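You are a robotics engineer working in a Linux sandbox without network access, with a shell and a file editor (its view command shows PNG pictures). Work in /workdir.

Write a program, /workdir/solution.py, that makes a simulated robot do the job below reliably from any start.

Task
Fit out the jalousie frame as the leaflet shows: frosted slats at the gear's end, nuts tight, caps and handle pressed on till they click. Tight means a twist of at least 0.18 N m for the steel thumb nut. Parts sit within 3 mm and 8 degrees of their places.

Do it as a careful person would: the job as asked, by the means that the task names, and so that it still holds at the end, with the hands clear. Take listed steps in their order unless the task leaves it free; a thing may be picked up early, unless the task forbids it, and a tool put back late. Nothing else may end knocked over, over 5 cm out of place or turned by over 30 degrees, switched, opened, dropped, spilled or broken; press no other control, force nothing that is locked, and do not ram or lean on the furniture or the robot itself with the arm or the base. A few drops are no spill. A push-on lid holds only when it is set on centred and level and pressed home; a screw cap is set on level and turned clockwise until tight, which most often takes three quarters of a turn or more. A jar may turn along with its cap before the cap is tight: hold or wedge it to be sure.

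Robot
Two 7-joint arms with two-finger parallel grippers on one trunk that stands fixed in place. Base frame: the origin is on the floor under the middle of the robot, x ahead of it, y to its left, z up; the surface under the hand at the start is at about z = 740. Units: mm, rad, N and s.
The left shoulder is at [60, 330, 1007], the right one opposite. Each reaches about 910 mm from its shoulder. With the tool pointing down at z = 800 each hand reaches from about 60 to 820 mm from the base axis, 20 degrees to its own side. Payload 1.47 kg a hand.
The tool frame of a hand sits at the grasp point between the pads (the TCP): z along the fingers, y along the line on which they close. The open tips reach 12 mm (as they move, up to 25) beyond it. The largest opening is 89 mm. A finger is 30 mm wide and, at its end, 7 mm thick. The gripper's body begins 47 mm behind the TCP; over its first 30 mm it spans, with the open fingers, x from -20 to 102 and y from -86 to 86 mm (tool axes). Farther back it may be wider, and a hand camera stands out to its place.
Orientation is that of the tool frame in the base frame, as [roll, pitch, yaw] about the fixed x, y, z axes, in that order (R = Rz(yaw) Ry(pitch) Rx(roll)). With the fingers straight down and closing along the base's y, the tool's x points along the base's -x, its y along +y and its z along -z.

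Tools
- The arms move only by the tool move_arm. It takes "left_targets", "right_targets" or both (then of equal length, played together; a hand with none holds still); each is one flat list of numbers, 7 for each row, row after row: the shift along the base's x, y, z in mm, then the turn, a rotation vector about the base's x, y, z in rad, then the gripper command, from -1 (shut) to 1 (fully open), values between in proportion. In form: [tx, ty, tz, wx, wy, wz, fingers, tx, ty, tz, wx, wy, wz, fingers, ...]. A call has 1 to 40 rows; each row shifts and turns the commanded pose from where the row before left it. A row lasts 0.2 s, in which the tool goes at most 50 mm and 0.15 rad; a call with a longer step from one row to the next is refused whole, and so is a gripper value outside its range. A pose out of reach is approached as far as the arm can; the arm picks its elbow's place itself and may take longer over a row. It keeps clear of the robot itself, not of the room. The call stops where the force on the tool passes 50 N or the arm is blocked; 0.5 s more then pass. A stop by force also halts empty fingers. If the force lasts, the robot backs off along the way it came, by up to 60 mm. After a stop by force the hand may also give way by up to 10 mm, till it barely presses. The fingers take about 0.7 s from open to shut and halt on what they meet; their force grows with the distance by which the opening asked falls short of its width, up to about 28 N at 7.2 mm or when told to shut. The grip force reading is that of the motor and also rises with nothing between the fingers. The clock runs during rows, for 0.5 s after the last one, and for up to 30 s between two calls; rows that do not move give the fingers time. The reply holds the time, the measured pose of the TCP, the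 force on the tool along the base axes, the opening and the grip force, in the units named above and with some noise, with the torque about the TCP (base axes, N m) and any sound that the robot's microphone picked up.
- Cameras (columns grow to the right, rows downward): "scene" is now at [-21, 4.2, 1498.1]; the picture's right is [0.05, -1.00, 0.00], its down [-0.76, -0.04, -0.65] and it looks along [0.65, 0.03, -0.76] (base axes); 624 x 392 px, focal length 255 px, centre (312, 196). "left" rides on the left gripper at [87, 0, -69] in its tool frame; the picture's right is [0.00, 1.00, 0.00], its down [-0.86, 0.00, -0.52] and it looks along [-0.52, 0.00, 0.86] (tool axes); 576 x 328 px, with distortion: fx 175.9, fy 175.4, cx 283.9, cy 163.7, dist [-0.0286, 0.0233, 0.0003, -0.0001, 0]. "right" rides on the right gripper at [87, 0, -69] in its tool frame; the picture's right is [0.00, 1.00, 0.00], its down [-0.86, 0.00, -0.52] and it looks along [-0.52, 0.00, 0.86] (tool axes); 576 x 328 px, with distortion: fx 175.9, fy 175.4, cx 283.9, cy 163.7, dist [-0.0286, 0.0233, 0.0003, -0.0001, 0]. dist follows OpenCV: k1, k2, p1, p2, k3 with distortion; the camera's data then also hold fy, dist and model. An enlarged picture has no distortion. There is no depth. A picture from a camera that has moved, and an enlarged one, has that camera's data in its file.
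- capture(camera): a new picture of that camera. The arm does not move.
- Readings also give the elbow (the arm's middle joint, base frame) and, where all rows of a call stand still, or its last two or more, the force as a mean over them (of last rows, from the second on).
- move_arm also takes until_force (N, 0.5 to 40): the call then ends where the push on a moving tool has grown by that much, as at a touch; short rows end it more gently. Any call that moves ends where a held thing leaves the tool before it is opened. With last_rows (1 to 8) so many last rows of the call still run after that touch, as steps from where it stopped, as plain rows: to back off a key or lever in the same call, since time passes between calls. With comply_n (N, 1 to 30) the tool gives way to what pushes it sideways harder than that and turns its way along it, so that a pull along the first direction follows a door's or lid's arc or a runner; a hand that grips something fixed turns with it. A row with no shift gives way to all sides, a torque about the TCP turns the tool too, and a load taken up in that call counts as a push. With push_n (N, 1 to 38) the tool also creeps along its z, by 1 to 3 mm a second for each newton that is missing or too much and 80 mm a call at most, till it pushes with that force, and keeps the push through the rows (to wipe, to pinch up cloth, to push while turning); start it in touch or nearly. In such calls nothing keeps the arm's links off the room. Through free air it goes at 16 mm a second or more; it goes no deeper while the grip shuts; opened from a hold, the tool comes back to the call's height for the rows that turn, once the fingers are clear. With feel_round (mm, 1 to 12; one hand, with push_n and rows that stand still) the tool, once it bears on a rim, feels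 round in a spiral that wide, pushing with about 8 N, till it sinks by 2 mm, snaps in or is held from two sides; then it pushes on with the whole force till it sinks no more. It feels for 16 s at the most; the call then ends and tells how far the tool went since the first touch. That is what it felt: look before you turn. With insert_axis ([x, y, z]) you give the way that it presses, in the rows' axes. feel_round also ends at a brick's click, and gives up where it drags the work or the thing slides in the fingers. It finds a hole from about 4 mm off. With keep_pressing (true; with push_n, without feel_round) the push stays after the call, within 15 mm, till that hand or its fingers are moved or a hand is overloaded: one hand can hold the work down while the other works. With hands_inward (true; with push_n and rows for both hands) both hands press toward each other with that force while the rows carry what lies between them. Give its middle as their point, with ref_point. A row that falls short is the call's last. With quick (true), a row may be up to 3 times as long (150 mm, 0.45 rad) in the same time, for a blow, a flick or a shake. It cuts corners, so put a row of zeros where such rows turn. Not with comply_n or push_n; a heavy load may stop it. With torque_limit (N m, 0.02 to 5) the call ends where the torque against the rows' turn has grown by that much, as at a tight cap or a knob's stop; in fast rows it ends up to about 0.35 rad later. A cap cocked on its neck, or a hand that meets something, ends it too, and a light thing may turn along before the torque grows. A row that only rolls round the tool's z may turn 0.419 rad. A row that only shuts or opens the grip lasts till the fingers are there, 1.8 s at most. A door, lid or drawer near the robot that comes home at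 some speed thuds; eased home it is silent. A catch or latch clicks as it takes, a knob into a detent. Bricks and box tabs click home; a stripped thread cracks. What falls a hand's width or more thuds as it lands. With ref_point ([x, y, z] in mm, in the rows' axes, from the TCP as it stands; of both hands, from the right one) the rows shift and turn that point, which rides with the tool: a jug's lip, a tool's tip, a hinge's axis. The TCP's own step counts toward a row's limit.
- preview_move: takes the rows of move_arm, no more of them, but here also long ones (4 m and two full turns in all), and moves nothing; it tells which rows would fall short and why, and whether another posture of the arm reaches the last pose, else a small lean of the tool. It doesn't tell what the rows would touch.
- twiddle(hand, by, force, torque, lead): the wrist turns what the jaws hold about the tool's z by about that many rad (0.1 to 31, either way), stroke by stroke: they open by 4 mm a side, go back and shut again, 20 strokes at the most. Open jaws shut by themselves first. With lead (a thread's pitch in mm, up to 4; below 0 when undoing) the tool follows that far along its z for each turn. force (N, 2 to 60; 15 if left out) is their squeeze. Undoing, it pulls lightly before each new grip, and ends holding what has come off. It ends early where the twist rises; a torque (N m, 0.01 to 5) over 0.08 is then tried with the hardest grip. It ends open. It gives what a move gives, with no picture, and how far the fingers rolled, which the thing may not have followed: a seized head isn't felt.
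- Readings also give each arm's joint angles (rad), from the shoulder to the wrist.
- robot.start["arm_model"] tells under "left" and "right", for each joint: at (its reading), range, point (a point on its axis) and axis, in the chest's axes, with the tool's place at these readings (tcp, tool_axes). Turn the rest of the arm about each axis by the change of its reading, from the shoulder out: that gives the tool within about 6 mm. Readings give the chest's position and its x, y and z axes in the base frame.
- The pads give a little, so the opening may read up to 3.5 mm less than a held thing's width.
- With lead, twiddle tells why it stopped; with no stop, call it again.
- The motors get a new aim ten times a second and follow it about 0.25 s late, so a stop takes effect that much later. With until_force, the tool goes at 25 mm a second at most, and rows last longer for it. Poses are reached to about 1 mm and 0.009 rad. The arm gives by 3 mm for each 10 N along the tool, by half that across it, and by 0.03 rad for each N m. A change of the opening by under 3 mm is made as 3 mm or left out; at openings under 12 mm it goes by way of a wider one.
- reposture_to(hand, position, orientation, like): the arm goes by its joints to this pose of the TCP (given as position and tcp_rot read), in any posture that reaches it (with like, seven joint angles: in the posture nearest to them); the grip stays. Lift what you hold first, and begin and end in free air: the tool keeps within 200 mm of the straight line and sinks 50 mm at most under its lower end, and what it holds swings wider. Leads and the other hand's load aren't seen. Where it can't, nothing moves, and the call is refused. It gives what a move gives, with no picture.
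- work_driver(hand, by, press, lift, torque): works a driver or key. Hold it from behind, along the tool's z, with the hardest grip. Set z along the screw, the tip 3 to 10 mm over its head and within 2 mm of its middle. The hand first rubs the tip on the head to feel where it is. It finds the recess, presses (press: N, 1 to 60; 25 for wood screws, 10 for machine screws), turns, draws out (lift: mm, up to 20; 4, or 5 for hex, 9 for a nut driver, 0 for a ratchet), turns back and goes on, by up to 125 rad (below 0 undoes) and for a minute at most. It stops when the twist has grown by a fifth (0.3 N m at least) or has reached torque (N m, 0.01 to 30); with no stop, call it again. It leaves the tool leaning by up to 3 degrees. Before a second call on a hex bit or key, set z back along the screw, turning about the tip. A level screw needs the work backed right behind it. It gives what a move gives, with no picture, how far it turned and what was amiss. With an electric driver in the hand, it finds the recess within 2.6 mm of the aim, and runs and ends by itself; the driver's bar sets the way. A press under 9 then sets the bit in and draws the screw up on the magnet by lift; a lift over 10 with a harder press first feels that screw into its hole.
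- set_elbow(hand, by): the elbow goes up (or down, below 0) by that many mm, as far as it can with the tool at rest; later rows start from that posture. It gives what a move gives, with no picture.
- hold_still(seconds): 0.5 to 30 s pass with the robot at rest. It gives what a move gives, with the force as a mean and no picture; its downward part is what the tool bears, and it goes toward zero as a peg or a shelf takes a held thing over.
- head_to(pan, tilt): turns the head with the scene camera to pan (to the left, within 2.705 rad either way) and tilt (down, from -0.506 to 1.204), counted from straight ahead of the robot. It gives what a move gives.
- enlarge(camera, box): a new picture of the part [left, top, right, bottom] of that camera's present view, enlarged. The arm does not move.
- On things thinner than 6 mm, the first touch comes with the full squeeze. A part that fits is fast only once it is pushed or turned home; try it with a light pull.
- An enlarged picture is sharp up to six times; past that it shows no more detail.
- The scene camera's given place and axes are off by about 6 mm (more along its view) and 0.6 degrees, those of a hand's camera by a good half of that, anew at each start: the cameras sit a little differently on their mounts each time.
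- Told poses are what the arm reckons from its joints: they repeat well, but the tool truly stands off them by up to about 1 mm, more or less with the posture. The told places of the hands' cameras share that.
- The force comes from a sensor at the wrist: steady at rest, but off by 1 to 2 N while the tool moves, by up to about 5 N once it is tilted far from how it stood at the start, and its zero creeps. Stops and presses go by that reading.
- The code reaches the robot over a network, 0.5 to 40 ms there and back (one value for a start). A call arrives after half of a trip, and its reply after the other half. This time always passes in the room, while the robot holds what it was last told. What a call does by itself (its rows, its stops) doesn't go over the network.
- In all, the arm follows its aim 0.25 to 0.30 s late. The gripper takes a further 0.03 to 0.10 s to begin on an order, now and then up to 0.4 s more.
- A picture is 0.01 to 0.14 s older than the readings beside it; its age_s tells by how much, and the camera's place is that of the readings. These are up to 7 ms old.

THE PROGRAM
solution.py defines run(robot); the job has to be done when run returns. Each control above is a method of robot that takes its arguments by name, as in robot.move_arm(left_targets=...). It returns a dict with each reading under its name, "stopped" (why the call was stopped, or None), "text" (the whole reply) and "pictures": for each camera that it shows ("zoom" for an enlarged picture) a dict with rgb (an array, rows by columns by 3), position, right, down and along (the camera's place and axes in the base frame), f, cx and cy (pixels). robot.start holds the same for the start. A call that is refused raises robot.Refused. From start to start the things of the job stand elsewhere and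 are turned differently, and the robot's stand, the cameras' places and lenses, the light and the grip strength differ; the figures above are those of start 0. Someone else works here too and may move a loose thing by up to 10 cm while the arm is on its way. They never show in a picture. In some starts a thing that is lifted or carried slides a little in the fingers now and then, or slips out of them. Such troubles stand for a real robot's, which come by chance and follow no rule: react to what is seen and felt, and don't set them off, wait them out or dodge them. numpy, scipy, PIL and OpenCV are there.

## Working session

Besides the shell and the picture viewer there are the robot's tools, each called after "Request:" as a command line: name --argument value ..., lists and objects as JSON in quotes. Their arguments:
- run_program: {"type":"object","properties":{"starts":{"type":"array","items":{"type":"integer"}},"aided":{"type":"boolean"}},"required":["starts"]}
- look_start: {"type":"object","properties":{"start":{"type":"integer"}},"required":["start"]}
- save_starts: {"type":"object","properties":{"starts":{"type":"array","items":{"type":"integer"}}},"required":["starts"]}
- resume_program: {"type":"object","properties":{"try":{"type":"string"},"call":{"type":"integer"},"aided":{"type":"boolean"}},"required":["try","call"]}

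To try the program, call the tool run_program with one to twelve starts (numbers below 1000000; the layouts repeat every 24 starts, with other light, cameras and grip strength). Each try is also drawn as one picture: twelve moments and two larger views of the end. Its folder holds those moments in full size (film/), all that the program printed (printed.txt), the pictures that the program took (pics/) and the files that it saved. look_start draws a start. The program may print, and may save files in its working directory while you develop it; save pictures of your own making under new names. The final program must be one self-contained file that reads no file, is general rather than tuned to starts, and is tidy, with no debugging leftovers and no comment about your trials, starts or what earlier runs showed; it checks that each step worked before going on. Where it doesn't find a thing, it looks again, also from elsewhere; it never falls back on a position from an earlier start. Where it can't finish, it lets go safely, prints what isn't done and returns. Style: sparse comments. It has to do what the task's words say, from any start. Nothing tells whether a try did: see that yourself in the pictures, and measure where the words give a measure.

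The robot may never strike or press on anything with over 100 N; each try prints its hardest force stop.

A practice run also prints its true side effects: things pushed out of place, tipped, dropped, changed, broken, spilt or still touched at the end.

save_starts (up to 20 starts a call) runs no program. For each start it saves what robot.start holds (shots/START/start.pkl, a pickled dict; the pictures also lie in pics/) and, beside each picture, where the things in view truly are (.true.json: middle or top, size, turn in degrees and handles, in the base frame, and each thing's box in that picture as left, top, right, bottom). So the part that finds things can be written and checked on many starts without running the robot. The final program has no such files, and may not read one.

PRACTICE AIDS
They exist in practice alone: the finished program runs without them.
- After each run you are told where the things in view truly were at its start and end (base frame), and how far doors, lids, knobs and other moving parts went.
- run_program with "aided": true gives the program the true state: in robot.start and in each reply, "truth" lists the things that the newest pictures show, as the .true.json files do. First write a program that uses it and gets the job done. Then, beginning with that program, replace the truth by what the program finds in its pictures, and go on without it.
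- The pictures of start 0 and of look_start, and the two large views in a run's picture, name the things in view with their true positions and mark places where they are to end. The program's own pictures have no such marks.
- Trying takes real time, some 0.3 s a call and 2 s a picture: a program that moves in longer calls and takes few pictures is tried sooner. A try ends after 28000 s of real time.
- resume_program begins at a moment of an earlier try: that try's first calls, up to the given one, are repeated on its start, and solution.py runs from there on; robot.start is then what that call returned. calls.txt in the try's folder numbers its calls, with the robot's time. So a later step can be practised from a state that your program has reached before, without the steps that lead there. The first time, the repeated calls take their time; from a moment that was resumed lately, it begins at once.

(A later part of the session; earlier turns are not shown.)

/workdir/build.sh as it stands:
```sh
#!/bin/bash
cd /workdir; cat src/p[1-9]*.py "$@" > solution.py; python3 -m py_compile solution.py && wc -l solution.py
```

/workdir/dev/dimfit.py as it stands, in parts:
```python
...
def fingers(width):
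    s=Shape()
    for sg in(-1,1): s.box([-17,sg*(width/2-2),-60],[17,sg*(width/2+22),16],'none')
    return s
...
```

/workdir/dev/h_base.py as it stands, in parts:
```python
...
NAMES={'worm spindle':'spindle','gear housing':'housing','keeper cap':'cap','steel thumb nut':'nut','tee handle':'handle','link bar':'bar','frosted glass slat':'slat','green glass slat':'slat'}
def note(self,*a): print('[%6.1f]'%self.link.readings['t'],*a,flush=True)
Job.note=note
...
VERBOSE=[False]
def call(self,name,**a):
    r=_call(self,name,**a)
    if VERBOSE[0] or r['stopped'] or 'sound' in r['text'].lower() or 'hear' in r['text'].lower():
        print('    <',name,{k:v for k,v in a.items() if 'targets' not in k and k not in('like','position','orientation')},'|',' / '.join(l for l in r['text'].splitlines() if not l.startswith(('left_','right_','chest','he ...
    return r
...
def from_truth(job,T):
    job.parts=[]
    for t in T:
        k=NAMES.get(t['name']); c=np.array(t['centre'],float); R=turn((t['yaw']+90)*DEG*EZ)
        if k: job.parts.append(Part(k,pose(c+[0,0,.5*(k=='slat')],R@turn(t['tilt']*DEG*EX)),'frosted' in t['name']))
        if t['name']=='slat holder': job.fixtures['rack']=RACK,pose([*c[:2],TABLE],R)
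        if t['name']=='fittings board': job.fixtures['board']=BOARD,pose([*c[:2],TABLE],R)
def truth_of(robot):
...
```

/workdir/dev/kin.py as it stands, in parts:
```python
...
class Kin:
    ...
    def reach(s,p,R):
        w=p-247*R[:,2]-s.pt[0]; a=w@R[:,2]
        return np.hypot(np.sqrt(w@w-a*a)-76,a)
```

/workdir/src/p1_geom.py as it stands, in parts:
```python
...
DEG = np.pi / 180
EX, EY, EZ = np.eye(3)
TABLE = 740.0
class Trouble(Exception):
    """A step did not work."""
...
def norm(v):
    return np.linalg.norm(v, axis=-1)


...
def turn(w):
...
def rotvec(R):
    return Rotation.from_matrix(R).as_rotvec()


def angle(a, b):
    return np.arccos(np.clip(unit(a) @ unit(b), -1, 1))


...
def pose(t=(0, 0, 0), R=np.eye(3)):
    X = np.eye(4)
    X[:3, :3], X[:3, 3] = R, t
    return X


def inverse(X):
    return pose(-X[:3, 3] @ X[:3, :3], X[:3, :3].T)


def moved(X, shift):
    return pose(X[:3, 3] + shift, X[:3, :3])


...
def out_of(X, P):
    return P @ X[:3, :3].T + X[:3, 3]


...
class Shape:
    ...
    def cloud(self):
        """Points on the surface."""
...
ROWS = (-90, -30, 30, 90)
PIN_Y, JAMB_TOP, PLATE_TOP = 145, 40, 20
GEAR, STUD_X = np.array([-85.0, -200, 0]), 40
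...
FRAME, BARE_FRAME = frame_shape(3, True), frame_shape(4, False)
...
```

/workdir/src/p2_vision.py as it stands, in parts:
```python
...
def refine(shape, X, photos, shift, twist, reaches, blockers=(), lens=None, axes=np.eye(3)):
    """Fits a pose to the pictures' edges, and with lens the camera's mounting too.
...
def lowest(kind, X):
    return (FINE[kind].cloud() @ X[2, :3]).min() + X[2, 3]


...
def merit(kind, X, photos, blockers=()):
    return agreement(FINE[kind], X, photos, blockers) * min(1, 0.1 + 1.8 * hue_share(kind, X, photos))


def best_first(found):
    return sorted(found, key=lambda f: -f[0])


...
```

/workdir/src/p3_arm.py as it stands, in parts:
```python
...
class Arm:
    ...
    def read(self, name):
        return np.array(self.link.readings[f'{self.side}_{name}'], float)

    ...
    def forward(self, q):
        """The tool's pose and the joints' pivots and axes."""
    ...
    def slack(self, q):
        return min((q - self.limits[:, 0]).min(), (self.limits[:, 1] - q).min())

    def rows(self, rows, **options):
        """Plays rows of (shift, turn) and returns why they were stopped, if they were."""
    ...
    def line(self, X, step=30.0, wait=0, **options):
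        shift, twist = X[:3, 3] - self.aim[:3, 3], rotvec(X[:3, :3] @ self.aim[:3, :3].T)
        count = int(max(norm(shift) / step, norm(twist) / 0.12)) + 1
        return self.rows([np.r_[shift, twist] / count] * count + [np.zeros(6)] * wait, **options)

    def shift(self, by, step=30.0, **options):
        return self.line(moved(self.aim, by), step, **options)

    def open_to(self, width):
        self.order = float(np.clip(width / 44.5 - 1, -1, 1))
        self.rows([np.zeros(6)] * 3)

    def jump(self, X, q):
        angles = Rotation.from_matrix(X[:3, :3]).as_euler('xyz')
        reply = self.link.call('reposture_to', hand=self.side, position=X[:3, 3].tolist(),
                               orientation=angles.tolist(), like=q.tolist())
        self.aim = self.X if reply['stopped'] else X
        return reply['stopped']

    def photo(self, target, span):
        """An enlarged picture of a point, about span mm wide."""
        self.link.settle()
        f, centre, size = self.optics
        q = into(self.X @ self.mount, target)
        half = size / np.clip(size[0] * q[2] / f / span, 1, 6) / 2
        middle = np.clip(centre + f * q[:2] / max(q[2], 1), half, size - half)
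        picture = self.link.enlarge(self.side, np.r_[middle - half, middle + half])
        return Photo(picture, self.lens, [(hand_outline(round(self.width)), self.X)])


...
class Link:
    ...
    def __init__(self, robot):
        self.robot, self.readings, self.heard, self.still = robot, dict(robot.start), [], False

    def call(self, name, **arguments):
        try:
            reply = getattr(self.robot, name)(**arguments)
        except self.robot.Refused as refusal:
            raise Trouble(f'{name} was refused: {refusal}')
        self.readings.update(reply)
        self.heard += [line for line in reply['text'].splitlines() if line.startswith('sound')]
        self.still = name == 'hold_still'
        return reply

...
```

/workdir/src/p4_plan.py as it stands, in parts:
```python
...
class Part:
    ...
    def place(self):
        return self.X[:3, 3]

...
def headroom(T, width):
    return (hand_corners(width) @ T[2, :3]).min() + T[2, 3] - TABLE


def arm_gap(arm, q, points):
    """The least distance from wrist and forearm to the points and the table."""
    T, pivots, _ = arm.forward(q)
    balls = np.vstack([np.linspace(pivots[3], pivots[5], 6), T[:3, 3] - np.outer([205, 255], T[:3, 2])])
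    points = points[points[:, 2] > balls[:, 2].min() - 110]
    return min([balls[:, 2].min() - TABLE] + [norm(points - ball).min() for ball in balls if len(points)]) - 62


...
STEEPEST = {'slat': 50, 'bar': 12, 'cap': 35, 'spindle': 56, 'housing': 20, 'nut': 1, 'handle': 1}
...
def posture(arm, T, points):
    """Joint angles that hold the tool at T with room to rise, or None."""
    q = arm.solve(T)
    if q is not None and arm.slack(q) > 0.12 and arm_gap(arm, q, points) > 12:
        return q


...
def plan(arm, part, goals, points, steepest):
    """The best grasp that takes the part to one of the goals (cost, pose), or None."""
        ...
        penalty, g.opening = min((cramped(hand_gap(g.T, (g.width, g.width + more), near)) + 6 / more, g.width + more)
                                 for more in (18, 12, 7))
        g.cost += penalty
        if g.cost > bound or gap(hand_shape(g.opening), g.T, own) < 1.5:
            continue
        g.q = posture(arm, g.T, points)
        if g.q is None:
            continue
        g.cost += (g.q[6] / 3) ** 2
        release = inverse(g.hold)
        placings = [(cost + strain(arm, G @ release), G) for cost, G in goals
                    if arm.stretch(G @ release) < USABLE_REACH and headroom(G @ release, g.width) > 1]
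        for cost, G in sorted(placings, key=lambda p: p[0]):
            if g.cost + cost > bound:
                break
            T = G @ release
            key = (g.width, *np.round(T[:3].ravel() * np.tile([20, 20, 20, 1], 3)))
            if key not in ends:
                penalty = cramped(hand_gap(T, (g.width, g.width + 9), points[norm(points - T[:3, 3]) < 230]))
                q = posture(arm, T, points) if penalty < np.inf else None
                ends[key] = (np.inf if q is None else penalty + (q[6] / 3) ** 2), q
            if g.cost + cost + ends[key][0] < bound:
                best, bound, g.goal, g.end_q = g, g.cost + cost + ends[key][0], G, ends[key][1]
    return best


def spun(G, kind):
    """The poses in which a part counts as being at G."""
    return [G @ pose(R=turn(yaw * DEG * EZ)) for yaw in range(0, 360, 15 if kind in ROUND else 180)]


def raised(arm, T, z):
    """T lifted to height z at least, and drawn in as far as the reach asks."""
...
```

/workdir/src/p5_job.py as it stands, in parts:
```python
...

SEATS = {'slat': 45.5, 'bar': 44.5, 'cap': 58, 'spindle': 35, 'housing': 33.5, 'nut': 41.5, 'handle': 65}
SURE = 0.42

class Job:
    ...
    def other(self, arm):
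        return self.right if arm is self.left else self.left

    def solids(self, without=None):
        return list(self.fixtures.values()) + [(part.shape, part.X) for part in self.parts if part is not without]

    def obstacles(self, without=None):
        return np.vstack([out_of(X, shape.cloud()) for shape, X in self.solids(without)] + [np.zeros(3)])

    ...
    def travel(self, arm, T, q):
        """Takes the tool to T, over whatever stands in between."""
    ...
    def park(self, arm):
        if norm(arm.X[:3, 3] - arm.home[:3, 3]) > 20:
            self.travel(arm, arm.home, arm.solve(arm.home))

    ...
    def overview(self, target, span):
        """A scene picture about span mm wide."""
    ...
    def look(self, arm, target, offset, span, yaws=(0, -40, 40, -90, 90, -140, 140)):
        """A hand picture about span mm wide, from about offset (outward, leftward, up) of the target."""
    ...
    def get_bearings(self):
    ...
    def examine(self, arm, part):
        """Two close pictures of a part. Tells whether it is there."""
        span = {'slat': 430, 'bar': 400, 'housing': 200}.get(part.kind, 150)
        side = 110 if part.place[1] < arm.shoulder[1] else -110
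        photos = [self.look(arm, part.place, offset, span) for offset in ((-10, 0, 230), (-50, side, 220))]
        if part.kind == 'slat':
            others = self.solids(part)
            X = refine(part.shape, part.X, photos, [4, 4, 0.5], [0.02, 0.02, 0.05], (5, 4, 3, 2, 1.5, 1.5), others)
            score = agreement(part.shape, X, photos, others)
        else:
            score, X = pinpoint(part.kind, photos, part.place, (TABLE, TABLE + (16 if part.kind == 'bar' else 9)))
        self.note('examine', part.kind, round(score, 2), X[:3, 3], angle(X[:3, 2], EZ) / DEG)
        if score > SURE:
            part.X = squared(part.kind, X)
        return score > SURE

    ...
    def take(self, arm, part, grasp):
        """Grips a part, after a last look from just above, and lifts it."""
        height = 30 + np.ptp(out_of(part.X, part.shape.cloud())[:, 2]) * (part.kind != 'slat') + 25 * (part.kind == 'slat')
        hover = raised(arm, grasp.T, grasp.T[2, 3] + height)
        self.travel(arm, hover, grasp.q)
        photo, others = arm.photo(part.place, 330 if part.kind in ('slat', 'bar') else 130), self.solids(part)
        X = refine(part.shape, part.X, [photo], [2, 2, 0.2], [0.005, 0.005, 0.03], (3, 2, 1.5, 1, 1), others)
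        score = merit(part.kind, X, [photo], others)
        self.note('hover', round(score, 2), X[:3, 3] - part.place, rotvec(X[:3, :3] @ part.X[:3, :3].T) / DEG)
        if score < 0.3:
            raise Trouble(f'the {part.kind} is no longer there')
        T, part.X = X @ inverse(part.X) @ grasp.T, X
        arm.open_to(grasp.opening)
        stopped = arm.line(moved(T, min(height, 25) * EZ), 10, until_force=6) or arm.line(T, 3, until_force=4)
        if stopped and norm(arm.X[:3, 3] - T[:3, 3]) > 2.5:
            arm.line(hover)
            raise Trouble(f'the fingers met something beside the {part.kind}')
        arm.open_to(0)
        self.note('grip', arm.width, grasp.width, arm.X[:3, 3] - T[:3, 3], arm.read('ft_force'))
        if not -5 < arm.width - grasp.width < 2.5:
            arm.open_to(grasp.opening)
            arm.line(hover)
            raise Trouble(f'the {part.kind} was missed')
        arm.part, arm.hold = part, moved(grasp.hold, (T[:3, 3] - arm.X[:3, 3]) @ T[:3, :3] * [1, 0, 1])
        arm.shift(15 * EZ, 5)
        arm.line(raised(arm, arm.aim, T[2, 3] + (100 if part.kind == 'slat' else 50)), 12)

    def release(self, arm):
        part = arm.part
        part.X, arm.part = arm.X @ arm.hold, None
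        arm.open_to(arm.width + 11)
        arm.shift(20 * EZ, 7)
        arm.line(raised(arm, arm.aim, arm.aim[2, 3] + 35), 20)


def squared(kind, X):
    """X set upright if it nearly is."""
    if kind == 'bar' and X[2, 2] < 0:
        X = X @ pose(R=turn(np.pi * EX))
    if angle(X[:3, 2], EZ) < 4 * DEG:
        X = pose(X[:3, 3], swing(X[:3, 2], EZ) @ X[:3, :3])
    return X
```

```bash
cd /workdir/src; python3 - <<'E'
s=open('p3_arm.py').read()
old=s[s.index("    def jump(self, X, q):"):s.index("    def photo(")]
new='''    def jump(self, X, q, halvings=2):
        """Goes to X by the joints, in shorter legs if the whole way is refused."""
        angles = Rotation.from_matrix(X[:3, :3]).as_euler('xyz')
        try:
            reply = self.link.call('reposture_to', hand=self.side, position=X[:3, 3].tolist(),
                                   orientation=angles.tolist(), like=q.tolist())
        except Trouble:
            if not halvings:
                raise
            half = (self.joints + q) / 2
            return self.jump(self.forward(half)[0], half, halvings - 1) or self.jump(X, q, halvings - 1)
        self.aim = self.X if reply['stopped'] else X
        return reply['stopped']

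'''
s=s.replace(old,new)
s=s.replace("""        self.heard += [line for line in reply['text'].splitlines() if line.startswith('sound')]
""","""        self.clicks += sum('click' in line for line in reply['text'].splitlines() if not line.startswith('stopped'))
""")
s=s.replace("self.robot, self.readings, self.heard, self.still = robot, dict(robot.start), [], False","self.robot, self.readings, self.clicks, self.still = robot, dict(robot.start), 0, False")
open('p3_arm.py','w').write(s)

s=open('p4_plan.py').read()
s=s.replace("""    if q is not None and arm.slack(q) > 0.12 and arm_gap(arm, q, points) > 12:
        return q
""","""    if q is not None and arm.slack(q) > 0.12 and q[3] < 2.9 and abs(q[2]) < 0.9 and arm_gap(arm, q, points) > 12:
        return q


def awkwardness(q):
    return (q[6] / 3) ** 2 + (max(q[3] - 2.6, 0) / 0.3) ** 2 + q[2] ** 2
""")
s=s.replace("g.cost += (g.q[6] / 3) ** 2","g.cost += awkwardness(g.q)").replace("penalty + (q[6] / 3) ** 2","penalty + awkwardness(q)")
open('p4_plan.py','w').write(s)

s=open('p5_job.py').read()
s=s.replace("""SEATS = {'slat': 45.5, 'bar': 44.5, 'cap': 58, 'spindle': 35, 'housing': 33.5, 'nut': 41.5, 'handle': 65}
""","""# Heights over the table: of a part's middle when it is home, and of the top of what takes it.
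SEATS = {'slat': 51.3, 'bar': 44.5, 'cap': 58, 'spindle': 36, 'housing': 33.5, 'nut': 41.3, 'handle': 65}
MOUTHS = {'slat': 72, 'bar': 62, 'cap': 62, 'spindle': 20, 'housing': 64, 'nut': 40, 'handle': 64}
SPANS = {'slat': 430, 'bar': 380, 'housing': 190, 'cap': 140, 'spindle': 150, 'nut': 140, 'handle': 150}
THREAD, TIGHT = 6.0, 0.3
""")
s=s.replace("""        span = {'slat': 430, 'bar': 400, 'housing': 200}.get(part.kind, 150)
""","")
s=s.replace("self.look(arm, part.place, offset, span)","self.look(arm, part.place, offset, SPANS[part.kind])")
s=s.replace("arm.photo(part.place, 330 if part.kind in ('slat', 'bar') else 130)","arm.photo(part.place, 0.85 * SPANS[part.kind])")
s=s.replace("""        height = 30 + np.ptp(out_of(part.X, part.shape.cloud())[:, 2]) * (part.kind != 'slat') + 25 * (part.kind == 'slat')
""","""        height = out_of(part.X, part.shape.cloud())[:, 2].max() + 30 - TABLE - headroom(grasp.T, grasp.width)
""")
s=s.replace("""        stopped = arm.line(moved(T, min(height, 25) * EZ), 10, until_force=6) or arm.line(T, 3, until_force=4)
""","""        stopped = arm.line(moved(T, (height - 24) * EZ), 12) or arm.line(T, 3, until_force=4)
""")
old=s[s.index("    def release(self, arm):"):s.index("def squared")]
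new='''    def release(self, arm):
        arm.part.X, arm.part = arm.X @ arm.hold, None
        arm.open_to(arm.width + 11)
        self.withdraw(arm)

    def withdraw(self, arm):
        arm.shift(24 * EZ, 8)
        arm.line(raised(arm, arm.aim, arm.aim[2, 3] + 35), 20)

    def check_hold(self, arm):
        """Sees how the part really lies in the fingers. Returns the picture."""
        part = arm.part
        photo = arm.photo((arm.X @ arm.hold)[:3, 3] - 15 * EZ, SPANS[part.kind])
        T = arm.X
        X, pads = T @ arm.hold, T[:3, 3] + 18 * T[:3, 2]
        level = np.c_[np.cross(T[:3, 1], EZ), T[:3, 1], EZ]
        tried = []
        for sag, twist in itertools.product((0, 4, 9, 15), (0, -0.15, 0.15)):
            Q = turn(T[:3, 1] * twist)
            Y = pose(pads + Q @ (X[:3, 3] - pads) - sag * EZ, Q @ X[:3, :3])
            Y = refine(part.shape, Y, [photo], [1, 0.7, 2], [0.015, 0.06, 0.015], (4, 3, 2, 1.5, 1, 1), axes=level)
            tried.append((merit(part.kind, Y, [photo]) - 0.04 * bool(sag or twist), Y))
        score, Y = best_first(tried)[0]
        twist = rotvec(Y[:3, :3] @ X[:3, :3].T) @ T[:3, 1]
        self.note('held', round(score, 2), Y[:3, 3] - X[:3, 3], round(twist / DEG, 1), arm.width)
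        if score < 0.3:
            raise Trouble(f'the {part.kind} is not seen in the fingers')
        if abs(twist) < (1.5 if part.kind == 'slat' else 3) * DEG:
            twist = 0
        arm.hold = inverse(T) @ pose(Y[:3, 3], turn(T[:3, 1] * twist) @ X[:3, :3])
        return photo

    def frame_error(self, arm, photo):
        """How far the frame lies from where this arm reckons it, in this posture."""
        others = [(part.shape, arm.X @ arm.hold if part is arm.part else part.X) for part in self.parts]
        F = refine(FRAME, arm.frame, [photo], [0.7, 0.7, 0.1], [1e-4, 1e-4, 0.001], (2.5, 2, 1.5, 1, 1), others)
        return (F[:3, 3] - arm.frame[:3, 3]) * [1, 1, 0]

    def insert(self, arm, grasp):
        """Lowers the held part into its goal by feel."""
        kind, up = arm.part.kind, grasp.goal[:3, 2]
        entry = TABLE + MOUTHS[kind] - lowest(kind, grasp.goal)
        T = grasp.goal @ inverse(arm.hold)
        hover = raised(arm, T, T[2, 3] + entry + 12)
        self.travel(arm, hover, grasp.end_q)
        for _ in range(3):
            error = self.frame_error(arm, self.check_hold(arm))
            G = moved(grasp.goal, error)
            T = G @ inverse(arm.hold)
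            left = lambda: ((arm.X @ arm.hold)[:3, 3] - G[:3, 3]) @ up
            enough = {'cap': entry - 2.5, 'handle': entry - 2.5, 'nut': THREAD + 2.5}.get(kind, 3)
            arm.line(moved(T, (entry + 3) * up), 5, wait=1)
            for stage in range(5):
                if stage in (2, 4):
                    arm.rows([np.zeros(6)] * 2, push_n=8, feel_round=3, insert_axis=(-up).tolist())
                else:
                    arm.shift(-(left() + 4) * up, 2 if left() > 20 else 1.2, until_force=4 if stage == 0 else 8)
                self.note('down', stage, error, (arm.X @ arm.hold)[:3, 3] - G[:3, 3], arm.read('ft_force'), arm.width)
                if left() < enough:
                    return G
            arm.shift((entry + 4 - left()) * up, 4)
            arm.line(hover, 6)
        raise Trouble(f'the {kind} does not go in')

    def press(self, arm, T):
        """Pushes down to just past T, harder and harder. Tells whether it clicked."""
        clicks = self.link.clicks
        for force in (15, 27, 38):
            arm.shift((T[2, 3] - 4 - force / 3 - arm.aim[2, 3]) * EZ, 1, until_force=force)
            self.note('press', force, arm.X[:3, 3] - T[:3, 3], arm.read('ft_force'), self.link.clicks - clicks)
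            if self.link.clicks > clicks:
                return True
        return False

    def tighten(self, arm):
        turned = 0.0
        for _ in range(6):
            reply = self.link.call('twiddle', hand=arm.side, by=15, force=15, torque=TIGHT, lead=1.0)
            arm.aim, turned = arm.X, turned + reply['fingers rolled']
            self.note('twiddle', turned, arm.X[:3, 3], reply['stopped'])
            if reply['stopped']:
                return 'torque' in reply['stopped']
        return False

    def height_off(self, arm, part, G):
        """How far a part stands above its goal, or None if it is not seen there."""
        photo, others = arm.photo(G[:3, 3], SPANS[part.kind]), self.solids(part)
        G, tried = moved(G, self.frame_error(arm, photo)), []
        for rise in (0, 3, 6, 10):
            X = refine(part.shape, moved(G, rise * EZ), [photo], [0.15, 0.15 + (part.kind == 'slat'), 2],
                       [0.01, 0.01, 0.03], (2, 1.5, 1, 1), others)
            tried.append((merit(part.kind, X, [photo], others), X))
        score, X = best_first(tried)[0]
        self.note('check', round(score, 2), X[:3, 3] - G[:3, 3], rotvec(X[:3, :3] @ G[:3, :3].T) / DEG)
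        return X[2, 3] - G[2, 3] if score > 0.3 else None

    def set_down(self, arm, grasp):
        T = grasp.goal @ inverse(arm.hold)
        self.travel(arm, raised(arm, T, T[2, 3] + 40), grasp.end_q)
        self.check_hold(arm)
        T = grasp.goal @ inverse(arm.hold)
        arm.line(moved(T, 6 * EZ), 10, wait=1)
        arm.line(moved(T, -5 * EZ), 1, until_force=2.5)
        self.note('set down', arm.X[:3, 3] - T[:3, 3])
        self.release(arm)

    def rests(self, arm, part, side):
        """Goals (cost, pose) on a free patch of table that both arms reach."""
        points = self.obstacles(part)[:, :2]
        patches = [np.array([x, y]) for x in (460, 420, 380) for y in range(-180, 181, 60)]
        free = lambda p: min(norm(points - p).min(), 130 if part.kind == 'bar' else 100)
        patch = max(patches, key=lambda p: free(p) - abs(p[1] - 60 * side) / 20 + p[0] / 50)
        turns = [] if part.kind == 'spindle' else [(0, turn(yaw * DEG * EZ)) for yaw in range(0, 360, 15)]
        if part.tilt > 0.6:
            R = part.X[:3, :3] if part.tilt < 2.3 else turn(np.pi / 2 * EX)
            inward = arm.shoulder[:2] - patch
            yaw = np.arctan2(inward[1], inward[0]) - np.arctan2(R[1, 2], R[0, 2])
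            turns += [(12 + abs(a) / 60, turn((yaw + a * DEG) * EZ) @ R) for a in range(-90, 91, 30)]
        return [(cost, pose(np.r_[patch, TABLE - lowest(part.kind, pose(R=R))], R)) for cost, R in turns]

    def seat(self, arm, kind, x, y):
        return arm.frame @ pose([x, y, SEATS[kind]], turn((kind == 'handle') * np.pi / 2 * EZ))

    def goals(self, kind, G):
        goals = [(0, G)]
        if kind == 'slat':
            mouth = moved(G, (TABLE + MOUTHS[kind] - 6 - G[2, 3]) * EZ)
            goals += [(3 + a, mouth @ pose(R=turn(-a * DEG * EY)) @ pose([0, 0, 37.5 - 10])) for a in (2, 4, 6, 8)]
        return [(cost, H) for cost, X in goals for H in spun(X, kind)]

    def advance(self, arm, part, G):
        """Fits a part, or else lays it ready for that. Tells whether it is fitted."""
        kind = part.kind
        near = norm((part.place - arm.shoulder)[:2]) < 740 or part.place[1] * arm.sign > 0
        mover = arm if near else self.other(arm)
        if not self.examine(mover, part):
            raise Trouble(f'the {kind} is not where it was')
        points = self.obstacles(part)
        grasp = near and plan(arm, part, self.goals(kind, G), points, STEEPEST[kind])
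        final = bool(grasp)
        grasp = grasp or plan(mover, part, self.rests(mover, part, arm.sign), points, 180)
        if not grasp:
            raise Trouble(f'there is no way to grip the {kind}')
        self.note('plan', kind, mover.side, 'final' if final else 'stage', 'cost %.1f lean %.0f picklean %.0f w %d open %d' % (
            grasp.cost, grasp.lean / DEG, angle(grasp.T[:3, 2], -EZ) / DEG, grasp.width, grasp.opening),
            grasp.hold[:3, 3], grasp.goal[:3, 3], grasp.goal[:3, 2])
        self.take(mover, part, grasp)
        if not final:
            self.set_down(mover, grasp)
            return False
        seat = self.insert(arm, grasp)
        if kind in ('cap', 'handle'):
            self.press(arm, seat @ inverse(arm.hold))
        if kind == 'nut':
            self.tighten(arm)
        self.release(arm)
        self.height_off(arm, part, G)
        part.X, part.fitted = G, True
        return True


'''
s=s.replace(old,new)
open('p5_job.py','w').write(s)
E
cat > ../dev/h_mech.py <<'E'
def run(robot):
    job=Job(robot); job.get_bearings(); L,R=job.left,job.right
    job.note('frames',L.frame[:3,3],R.frame[:3,3],L.lens,R.lens,job.lens,job.fixtures['leaflet'][1][:3,3])
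    from_truth(job,truth_of(robot))
    steps=[(L,'slat',x,0) for x in ROWS]+[(R,'bar',0,-PIN_Y),(L,'bar',0,PIN_Y)]+[(a,'cap',x,a.sign*PIN_Y) for a in(R,L) for x in(-90,90)]
    steps+=[(R,'spindle',*GEAR[:2]),(R,'housing',*GEAR[:2]),(R,'nut',GEAR[0]+40,GEAR[1]),(R,'nut',GEAR[0]-40,GEAR[1]),(R,'handle',*GEAR[:2])]
    for arm,k,x,y in steps:
        part=min((p for p in job.parts if p.kind==k and not p.fitted and (k!='slat' or p.frosted==(x<0))),key=lambda p:p.place[0])
        job.note('=====',k,x,y,'cpu %.0f'%time.process_time())
        try:
            for i in range(4):
                if job.advance(arm,part,job.seat(arm,k,x,y)): break
        except Trouble as e:
            job.note('TROUBLE',e)
            if L.part or R.part: break
    for a in(L,R): job.park(a)
    job.overview(R.frame[:3,3]+[0,-40,30],620)
E
cd ..; python3 - <<'E'
s=open('dev/h_base.py').read()
s=s.replace("if VERBOSE[0] or r['stopped'] or","if VERBOSE[0] or (r['stopped'] and 'as much as was asked' not in r['stopped']) or 'out of reach' in r['text'] or 'click' in r['text'] or")
s=s.replace("('left_','right_','chest','head pan')","('left_','right_','chest','head pan','left joints','right joints')")
s=s.replace("def note(self,*a): print('[%6.1f]'%self.link.readings['t'],*a,flush=True)","LOG=open('log.txt','w')\ndef print(*a,**k): __import__('builtins').print(*a,file=LOG,flush=True)\ndef note(self,*a): print('[%6.1f]'%self.link.readings['t'],*a)")
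open('dev/h_base.py','w').write(s)
E
./build.sh dev/h_base.py dev/h_mech.py
```

```text
1301 solution.py
```

Request:
run_program --starts '[0,1,4,5]' --aided true

```text
start 0: the program ran to its end; ended at 1192 s after 546 calls; force stops 2, the hardest at 53 N; side effects: none; picture: runs/016_start0/film.png
truly, at the start (base frame, mm): frosted glass slat middle [623.0, 419.0, 789.0], turned -92.0 degrees; frosted glass slat middle [723.0, 416.0, 789.0], turned -92.0 degrees; green glass slat middle [573.0, 420.0, 789.0], turned -92.0 degrees; green glass slat middle [673.0, 418.0, 789.0], turned -92.0 degrees; link bar middle [625.0, -187.0, 760.0], turned -86.0 degrees; link bar middle [629.0, -239.0, 760.0], turned -86.0 degrees; worm spindle middle [726.0, -412.0, 768.0], turned -57.0 degrees; gear housing middle [794.0, -238.0, 758.0], turned -139.0 degrees; keeper cap middle [555.0, -296.0, 758.0], turned -86.0 degrees; keeper cap middle [513.0, -299.0, 758.0], turned -86.0 degrees; keeper cap middle [651.0, -465.0, 749.0], turned 167.0 degrees; keeper cap middle [487.0, -453.0, 749.0], turned -136.0 degrees; steel thumb nut middle [598.0, -293.0, 765.0], turned -86.0 degrees; steel thumb nut middle [695.0, -326.0, 760.0], turned -20.0 degrees; tee handle middle [894.0, -311.0, 750.0], turned 169.0 degrees
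truly, at the end (base frame, mm): frosted glass slat middle [565.0, 74.0, 791.0], turned 90.0 degrees; frosted glass slat middle [624.0, 74.0, 791.0], turned 90.0 degrees; green glass slat middle [685.0, 75.0, 791.0], turned 90.0 degrees; green glass slat middle [672.0, 418.0, 789.0], turned -91.0 degrees; link bar middle [654.0, -71.0, 784.0], turned -90.0 degrees; link bar middle [655.0, 220.0, 784.0], turned -90.0 degrees; worm spindle middle [570.0, -125.0, 776.0], turned -42.0 degrees; gear housing middle [570.0, -125.0, 773.0], turned -90.0 degrees; keeper cap middle [565.0, 220.0, 798.0], turned -79.0 degrees; keeper cap middle [745.0, -70.0, 798.0], turned -24.0 degrees; keeper cap middle [745.0, 220.0, 798.0], turned -175.0 degrees; keeper cap middle [565.0, -70.0, 798.0], turned -23.0 degrees; steel thumb nut middle [610.0, -125.0, 781.0], turned -95.0 degrees; steel thumb nut middle [530.0, -125.0, 781.0], turned -26.0 degrees; tee handle middle [894.0, -311.0, 750.0], turned 169.0 degrees

start 1: the program ran to its end; ended at 1355 s after 637 calls; force stops 0; side effects: none; picture: runs/016_start1/film.png
truly, at the start (base frame, mm): frosted glass slat middle [584.0, 323.0, 789.0], turned -87.0 degrees; frosted glass slat middle [684.0, 328.0, 789.0], turned -87.0 degrees; green glass slat middle [534.0, 321.0, 789.0], turned -87.0 degrees; green glass slat middle [634.0, 326.0, 789.0], turned -87.0 degrees; link bar middle [735.0, -267.0, 760.0], turned -90.0 degrees; link bar middle [735.0, -319.0, 760.0], turned -90.0 degrees; worm spindle middle [575.0, -490.0, 768.0], turned 41.0 degrees; gear housing middle [458.0, -485.0, 753.0], turned -148.0 degrees; keeper cap middle [657.0, -370.0, 758.0], turned -90.0 degrees; keeper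 cap middle [561.0, -372.0, 749.0], turned 104.0 degrees; keeper cap middle [754.0, -507.0, 749.0], turned 90.0 degrees; keeper cap middle [541.0, -431.0, 749.0], turned -36.0 degrees; steel thumb nut middle [700.0, -370.0, 765.0], turned -90.0 degrees; steel thumb nut middle [693.0, -517.0, 751.0], turned -172.0 degrees; tee handle middle [799.0, -391.0, 759.0], turned -103.0 degrees; slat holder middle [609.0, 325.0, 761.0], turned -87.0 degrees
truly, at the end (base frame, mm): frosted glass slat middle [615.0, 25.0, 791.0], turned -90.0 degrees; frosted glass slat middle [675.0, 25.0, 791.0], turned -90.0 degrees; green glass slat middle [736.0, 24.0, 791.0], turned 90.0 degrees; green glass slat middle [795.0, 24.0, 791.0], turned 90.0 degrees; link bar middle [735.0, -267.0, 760.0], turned -90.0 degrees; link bar middle [704.0, 170.0, 784.0], turned -90.0 degrees; worm spindle middle [620.0, -175.0, 776.0], turned 71.0 degrees; gear housing middle [621.0, -175.0, 773.0], turned -90.0 degrees; keeper cap middle [420.0, 61.0, 749.0], turned -48.0 degrees; keeper cap middle [615.0, 170.0, 799.0], turned 113.0 degrees; keeper cap middle [754.0, -507.0, 749.0], turned 90.0 degrees; keeper cap middle [615.0, -120.0, 798.0], turned 67.0 degrees; steel thumb nut middle [580.0, -175.0, 781.0], turned -103.0 degrees; steel thumb nut middle [660.0, -175.0, 781.0], turned -100.0 degrees; tee handle middle [799.0, -391.0, 759.0], turned -103.0 degrees

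start 4: the program ran to its end; ended at 1494 s after 771 calls; force stops 1, the hardest at 52 N; side effects: none; picture: runs/016_start4/film.png
truly, at the start (base frame, mm): frosted glass slat middle [635.0, 336.0, 789.0], turned -80.0 degrees; frosted glass slat middle [734.0, 352.0, 789.0], turned -80.0 degrees; green glass slat middle [586.0, 327.0, 789.0], turned -80.0 degrees; green glass slat middle [685.0, 344.0, 789.0], turned -80.0 degrees; link bar middle [685.0, -321.0, 760.0], turned -86.0 degrees; link bar middle [685.0, -369.0, 760.0], turned -90.0 degrees; worm spindle middle [613.0, -284.0, 751.0], turned -2.0 degrees; gear housing middle [913.0, -404.0, 753.0], turned -7.0 degrees; keeper cap middle [607.0, -420.0, 758.0], turned -90.0 degrees; keeper cap middle [490.0, -436.0, 749.0], turned -5.0 degrees; keeper cap middle [549.0, -526.0, 749.0], turned 102.0 degrees; keeper cap middle [427.0, -376.0, 749.0], turned 179.0 degrees; steel thumb nut middle [650.0, -420.0, 765.0], turned -90.0 degrees; steel thumb nut middle [641.0, -515.0, 751.0], turned -1.0 degrees; tee handle middle [677.0, -568.0, 750.0], turned 175.0 degrees
truly, at the end (base frame, mm): frosted glass slat middle [565.0, -25.0, 791.0], turned -90.0 degrees; frosted glass slat middle [625.0, -25.0, 791.0], turned -90.0 degrees; green glass slat middle [685.0, -24.0, 791.0], turned -90.0 degrees; green glass slat middle [745.0, -24.0, 791.0], turned 90.0 degrees; link bar middle [654.0, -170.0, 784.0], turned -90.0 degrees; link bar middle [655.0, 121.0, 784.0], turned -90.0 degrees; worm spindle middle [380.0, -59.0, 749.0], turned -50.0 degrees; gear housing middle [380.0, -180.0, 753.0], turned 90.0 degrees; keeper cap middle [745.0, 120.0, 798.0], turned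 -38.0 degrees; keeper cap middle [745.0, -170.0, 798.0], turned 96.0 degrees; keeper cap middle [565.0, 120.0, 798.0], turned 158.0 degrees; keeper cap middle [565.0, -170.0, 798.0], turned -92.0 degrees; steel thumb nut middle [530.0, -225.0, 781.0], turned -60.0 degrees; steel thumb nut middle [610.0, -225.0, 781.0], turned -7.0 degrees; tee handle middle [380.0, 60.0, 750.0], turned -39.0 degrees

start 5: the program ran to its end; ended at 1479 s after 691 calls; force stops 1, the hardest at 52 N; side effects: none; picture: runs/016_start5/film.png
truly, at the start (base frame, mm): frosted glass slat middle [588.0, 405.0, 789.0], turned -77.0 degrees; frosted glass slat middle [686.0, 427.0, 789.0], turned -77.0 degrees; green glass slat middle [540.0, 394.0, 789.0], turned -77.0 degrees; green glass slat middle [637.0, 416.0, 789.0], turned -77.0 degrees; link bar middle [696.0, -233.0, 760.0], turned -89.0 degrees; link bar middle [697.0, -285.0, 760.0], turned -89.0 degrees; worm spindle middle [871.0, -402.0, 749.0], turned -89.0 degrees; gear housing middle [722.0, -145.0, 753.0], turned -121.0 degrees; keeper cap middle [608.0, -364.0, 758.0], turned 156.0 degrees; keeper cap middle [578.0, -338.0, 758.0], turned -89.0 degrees; keeper cap middle [539.0, -476.0, 749.0], turned 74.0 degrees; keeper cap middle [439.0, -370.0, 749.0], turned 28.0 degrees; steel thumb nut middle [660.0, -365.0, 760.0], turned 9.0 degrees; steel thumb nut middle [670.0, -457.0, 751.0], turned 23.0 degrees; tee handle middle [777.0, -395.0, 757.0], turned 98.0 degrees; fittings board middle [697.0, -311.0, 751.0], turned -89.0 degrees
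truly, at the end (base frame, mm): frosted glass slat middle [565.0, 75.0, 791.0], turned -90.0 degrees; frosted glass slat middle [625.0, 75.0, 792.0], turned -90.0 degrees; green glass slat middle [685.0, 76.0, 791.0], turned -90.0 degrees; green glass slat middle [745.0, 74.0, 791.0], turned 90.0 degrees; link bar middle [655.0, -71.0, 784.0], turned -90.0 degrees; link bar middle [655.0, 220.0, 784.0], turned -90.0 degrees; worm spindle middle [871.0, -402.0, 749.0], turned -89.0 degrees; gear housing middle [571.0, -125.0, 773.0], turned -90.0 degrees; keeper cap middle [745.0, 220.0, 798.0], turned 158.0 degrees; keeper cap middle [565.0, 220.0, 798.0], turned -89.0 degrees; keeper cap middle [745.0, -70.0, 799.0], turned 139.0 degrees; keeper cap middle [565.0, -70.0, 798.0], turned 112.0 degrees; steel thumb nut middle [610.0, -125.0, 781.0], turned -23.0 degrees; steel thumb nut middle [530.0, -125.0, 781.0], turned -17.0 degrees; tee handle middle [379.0, -60.0, 748.0], turned -49.0 degrees
```

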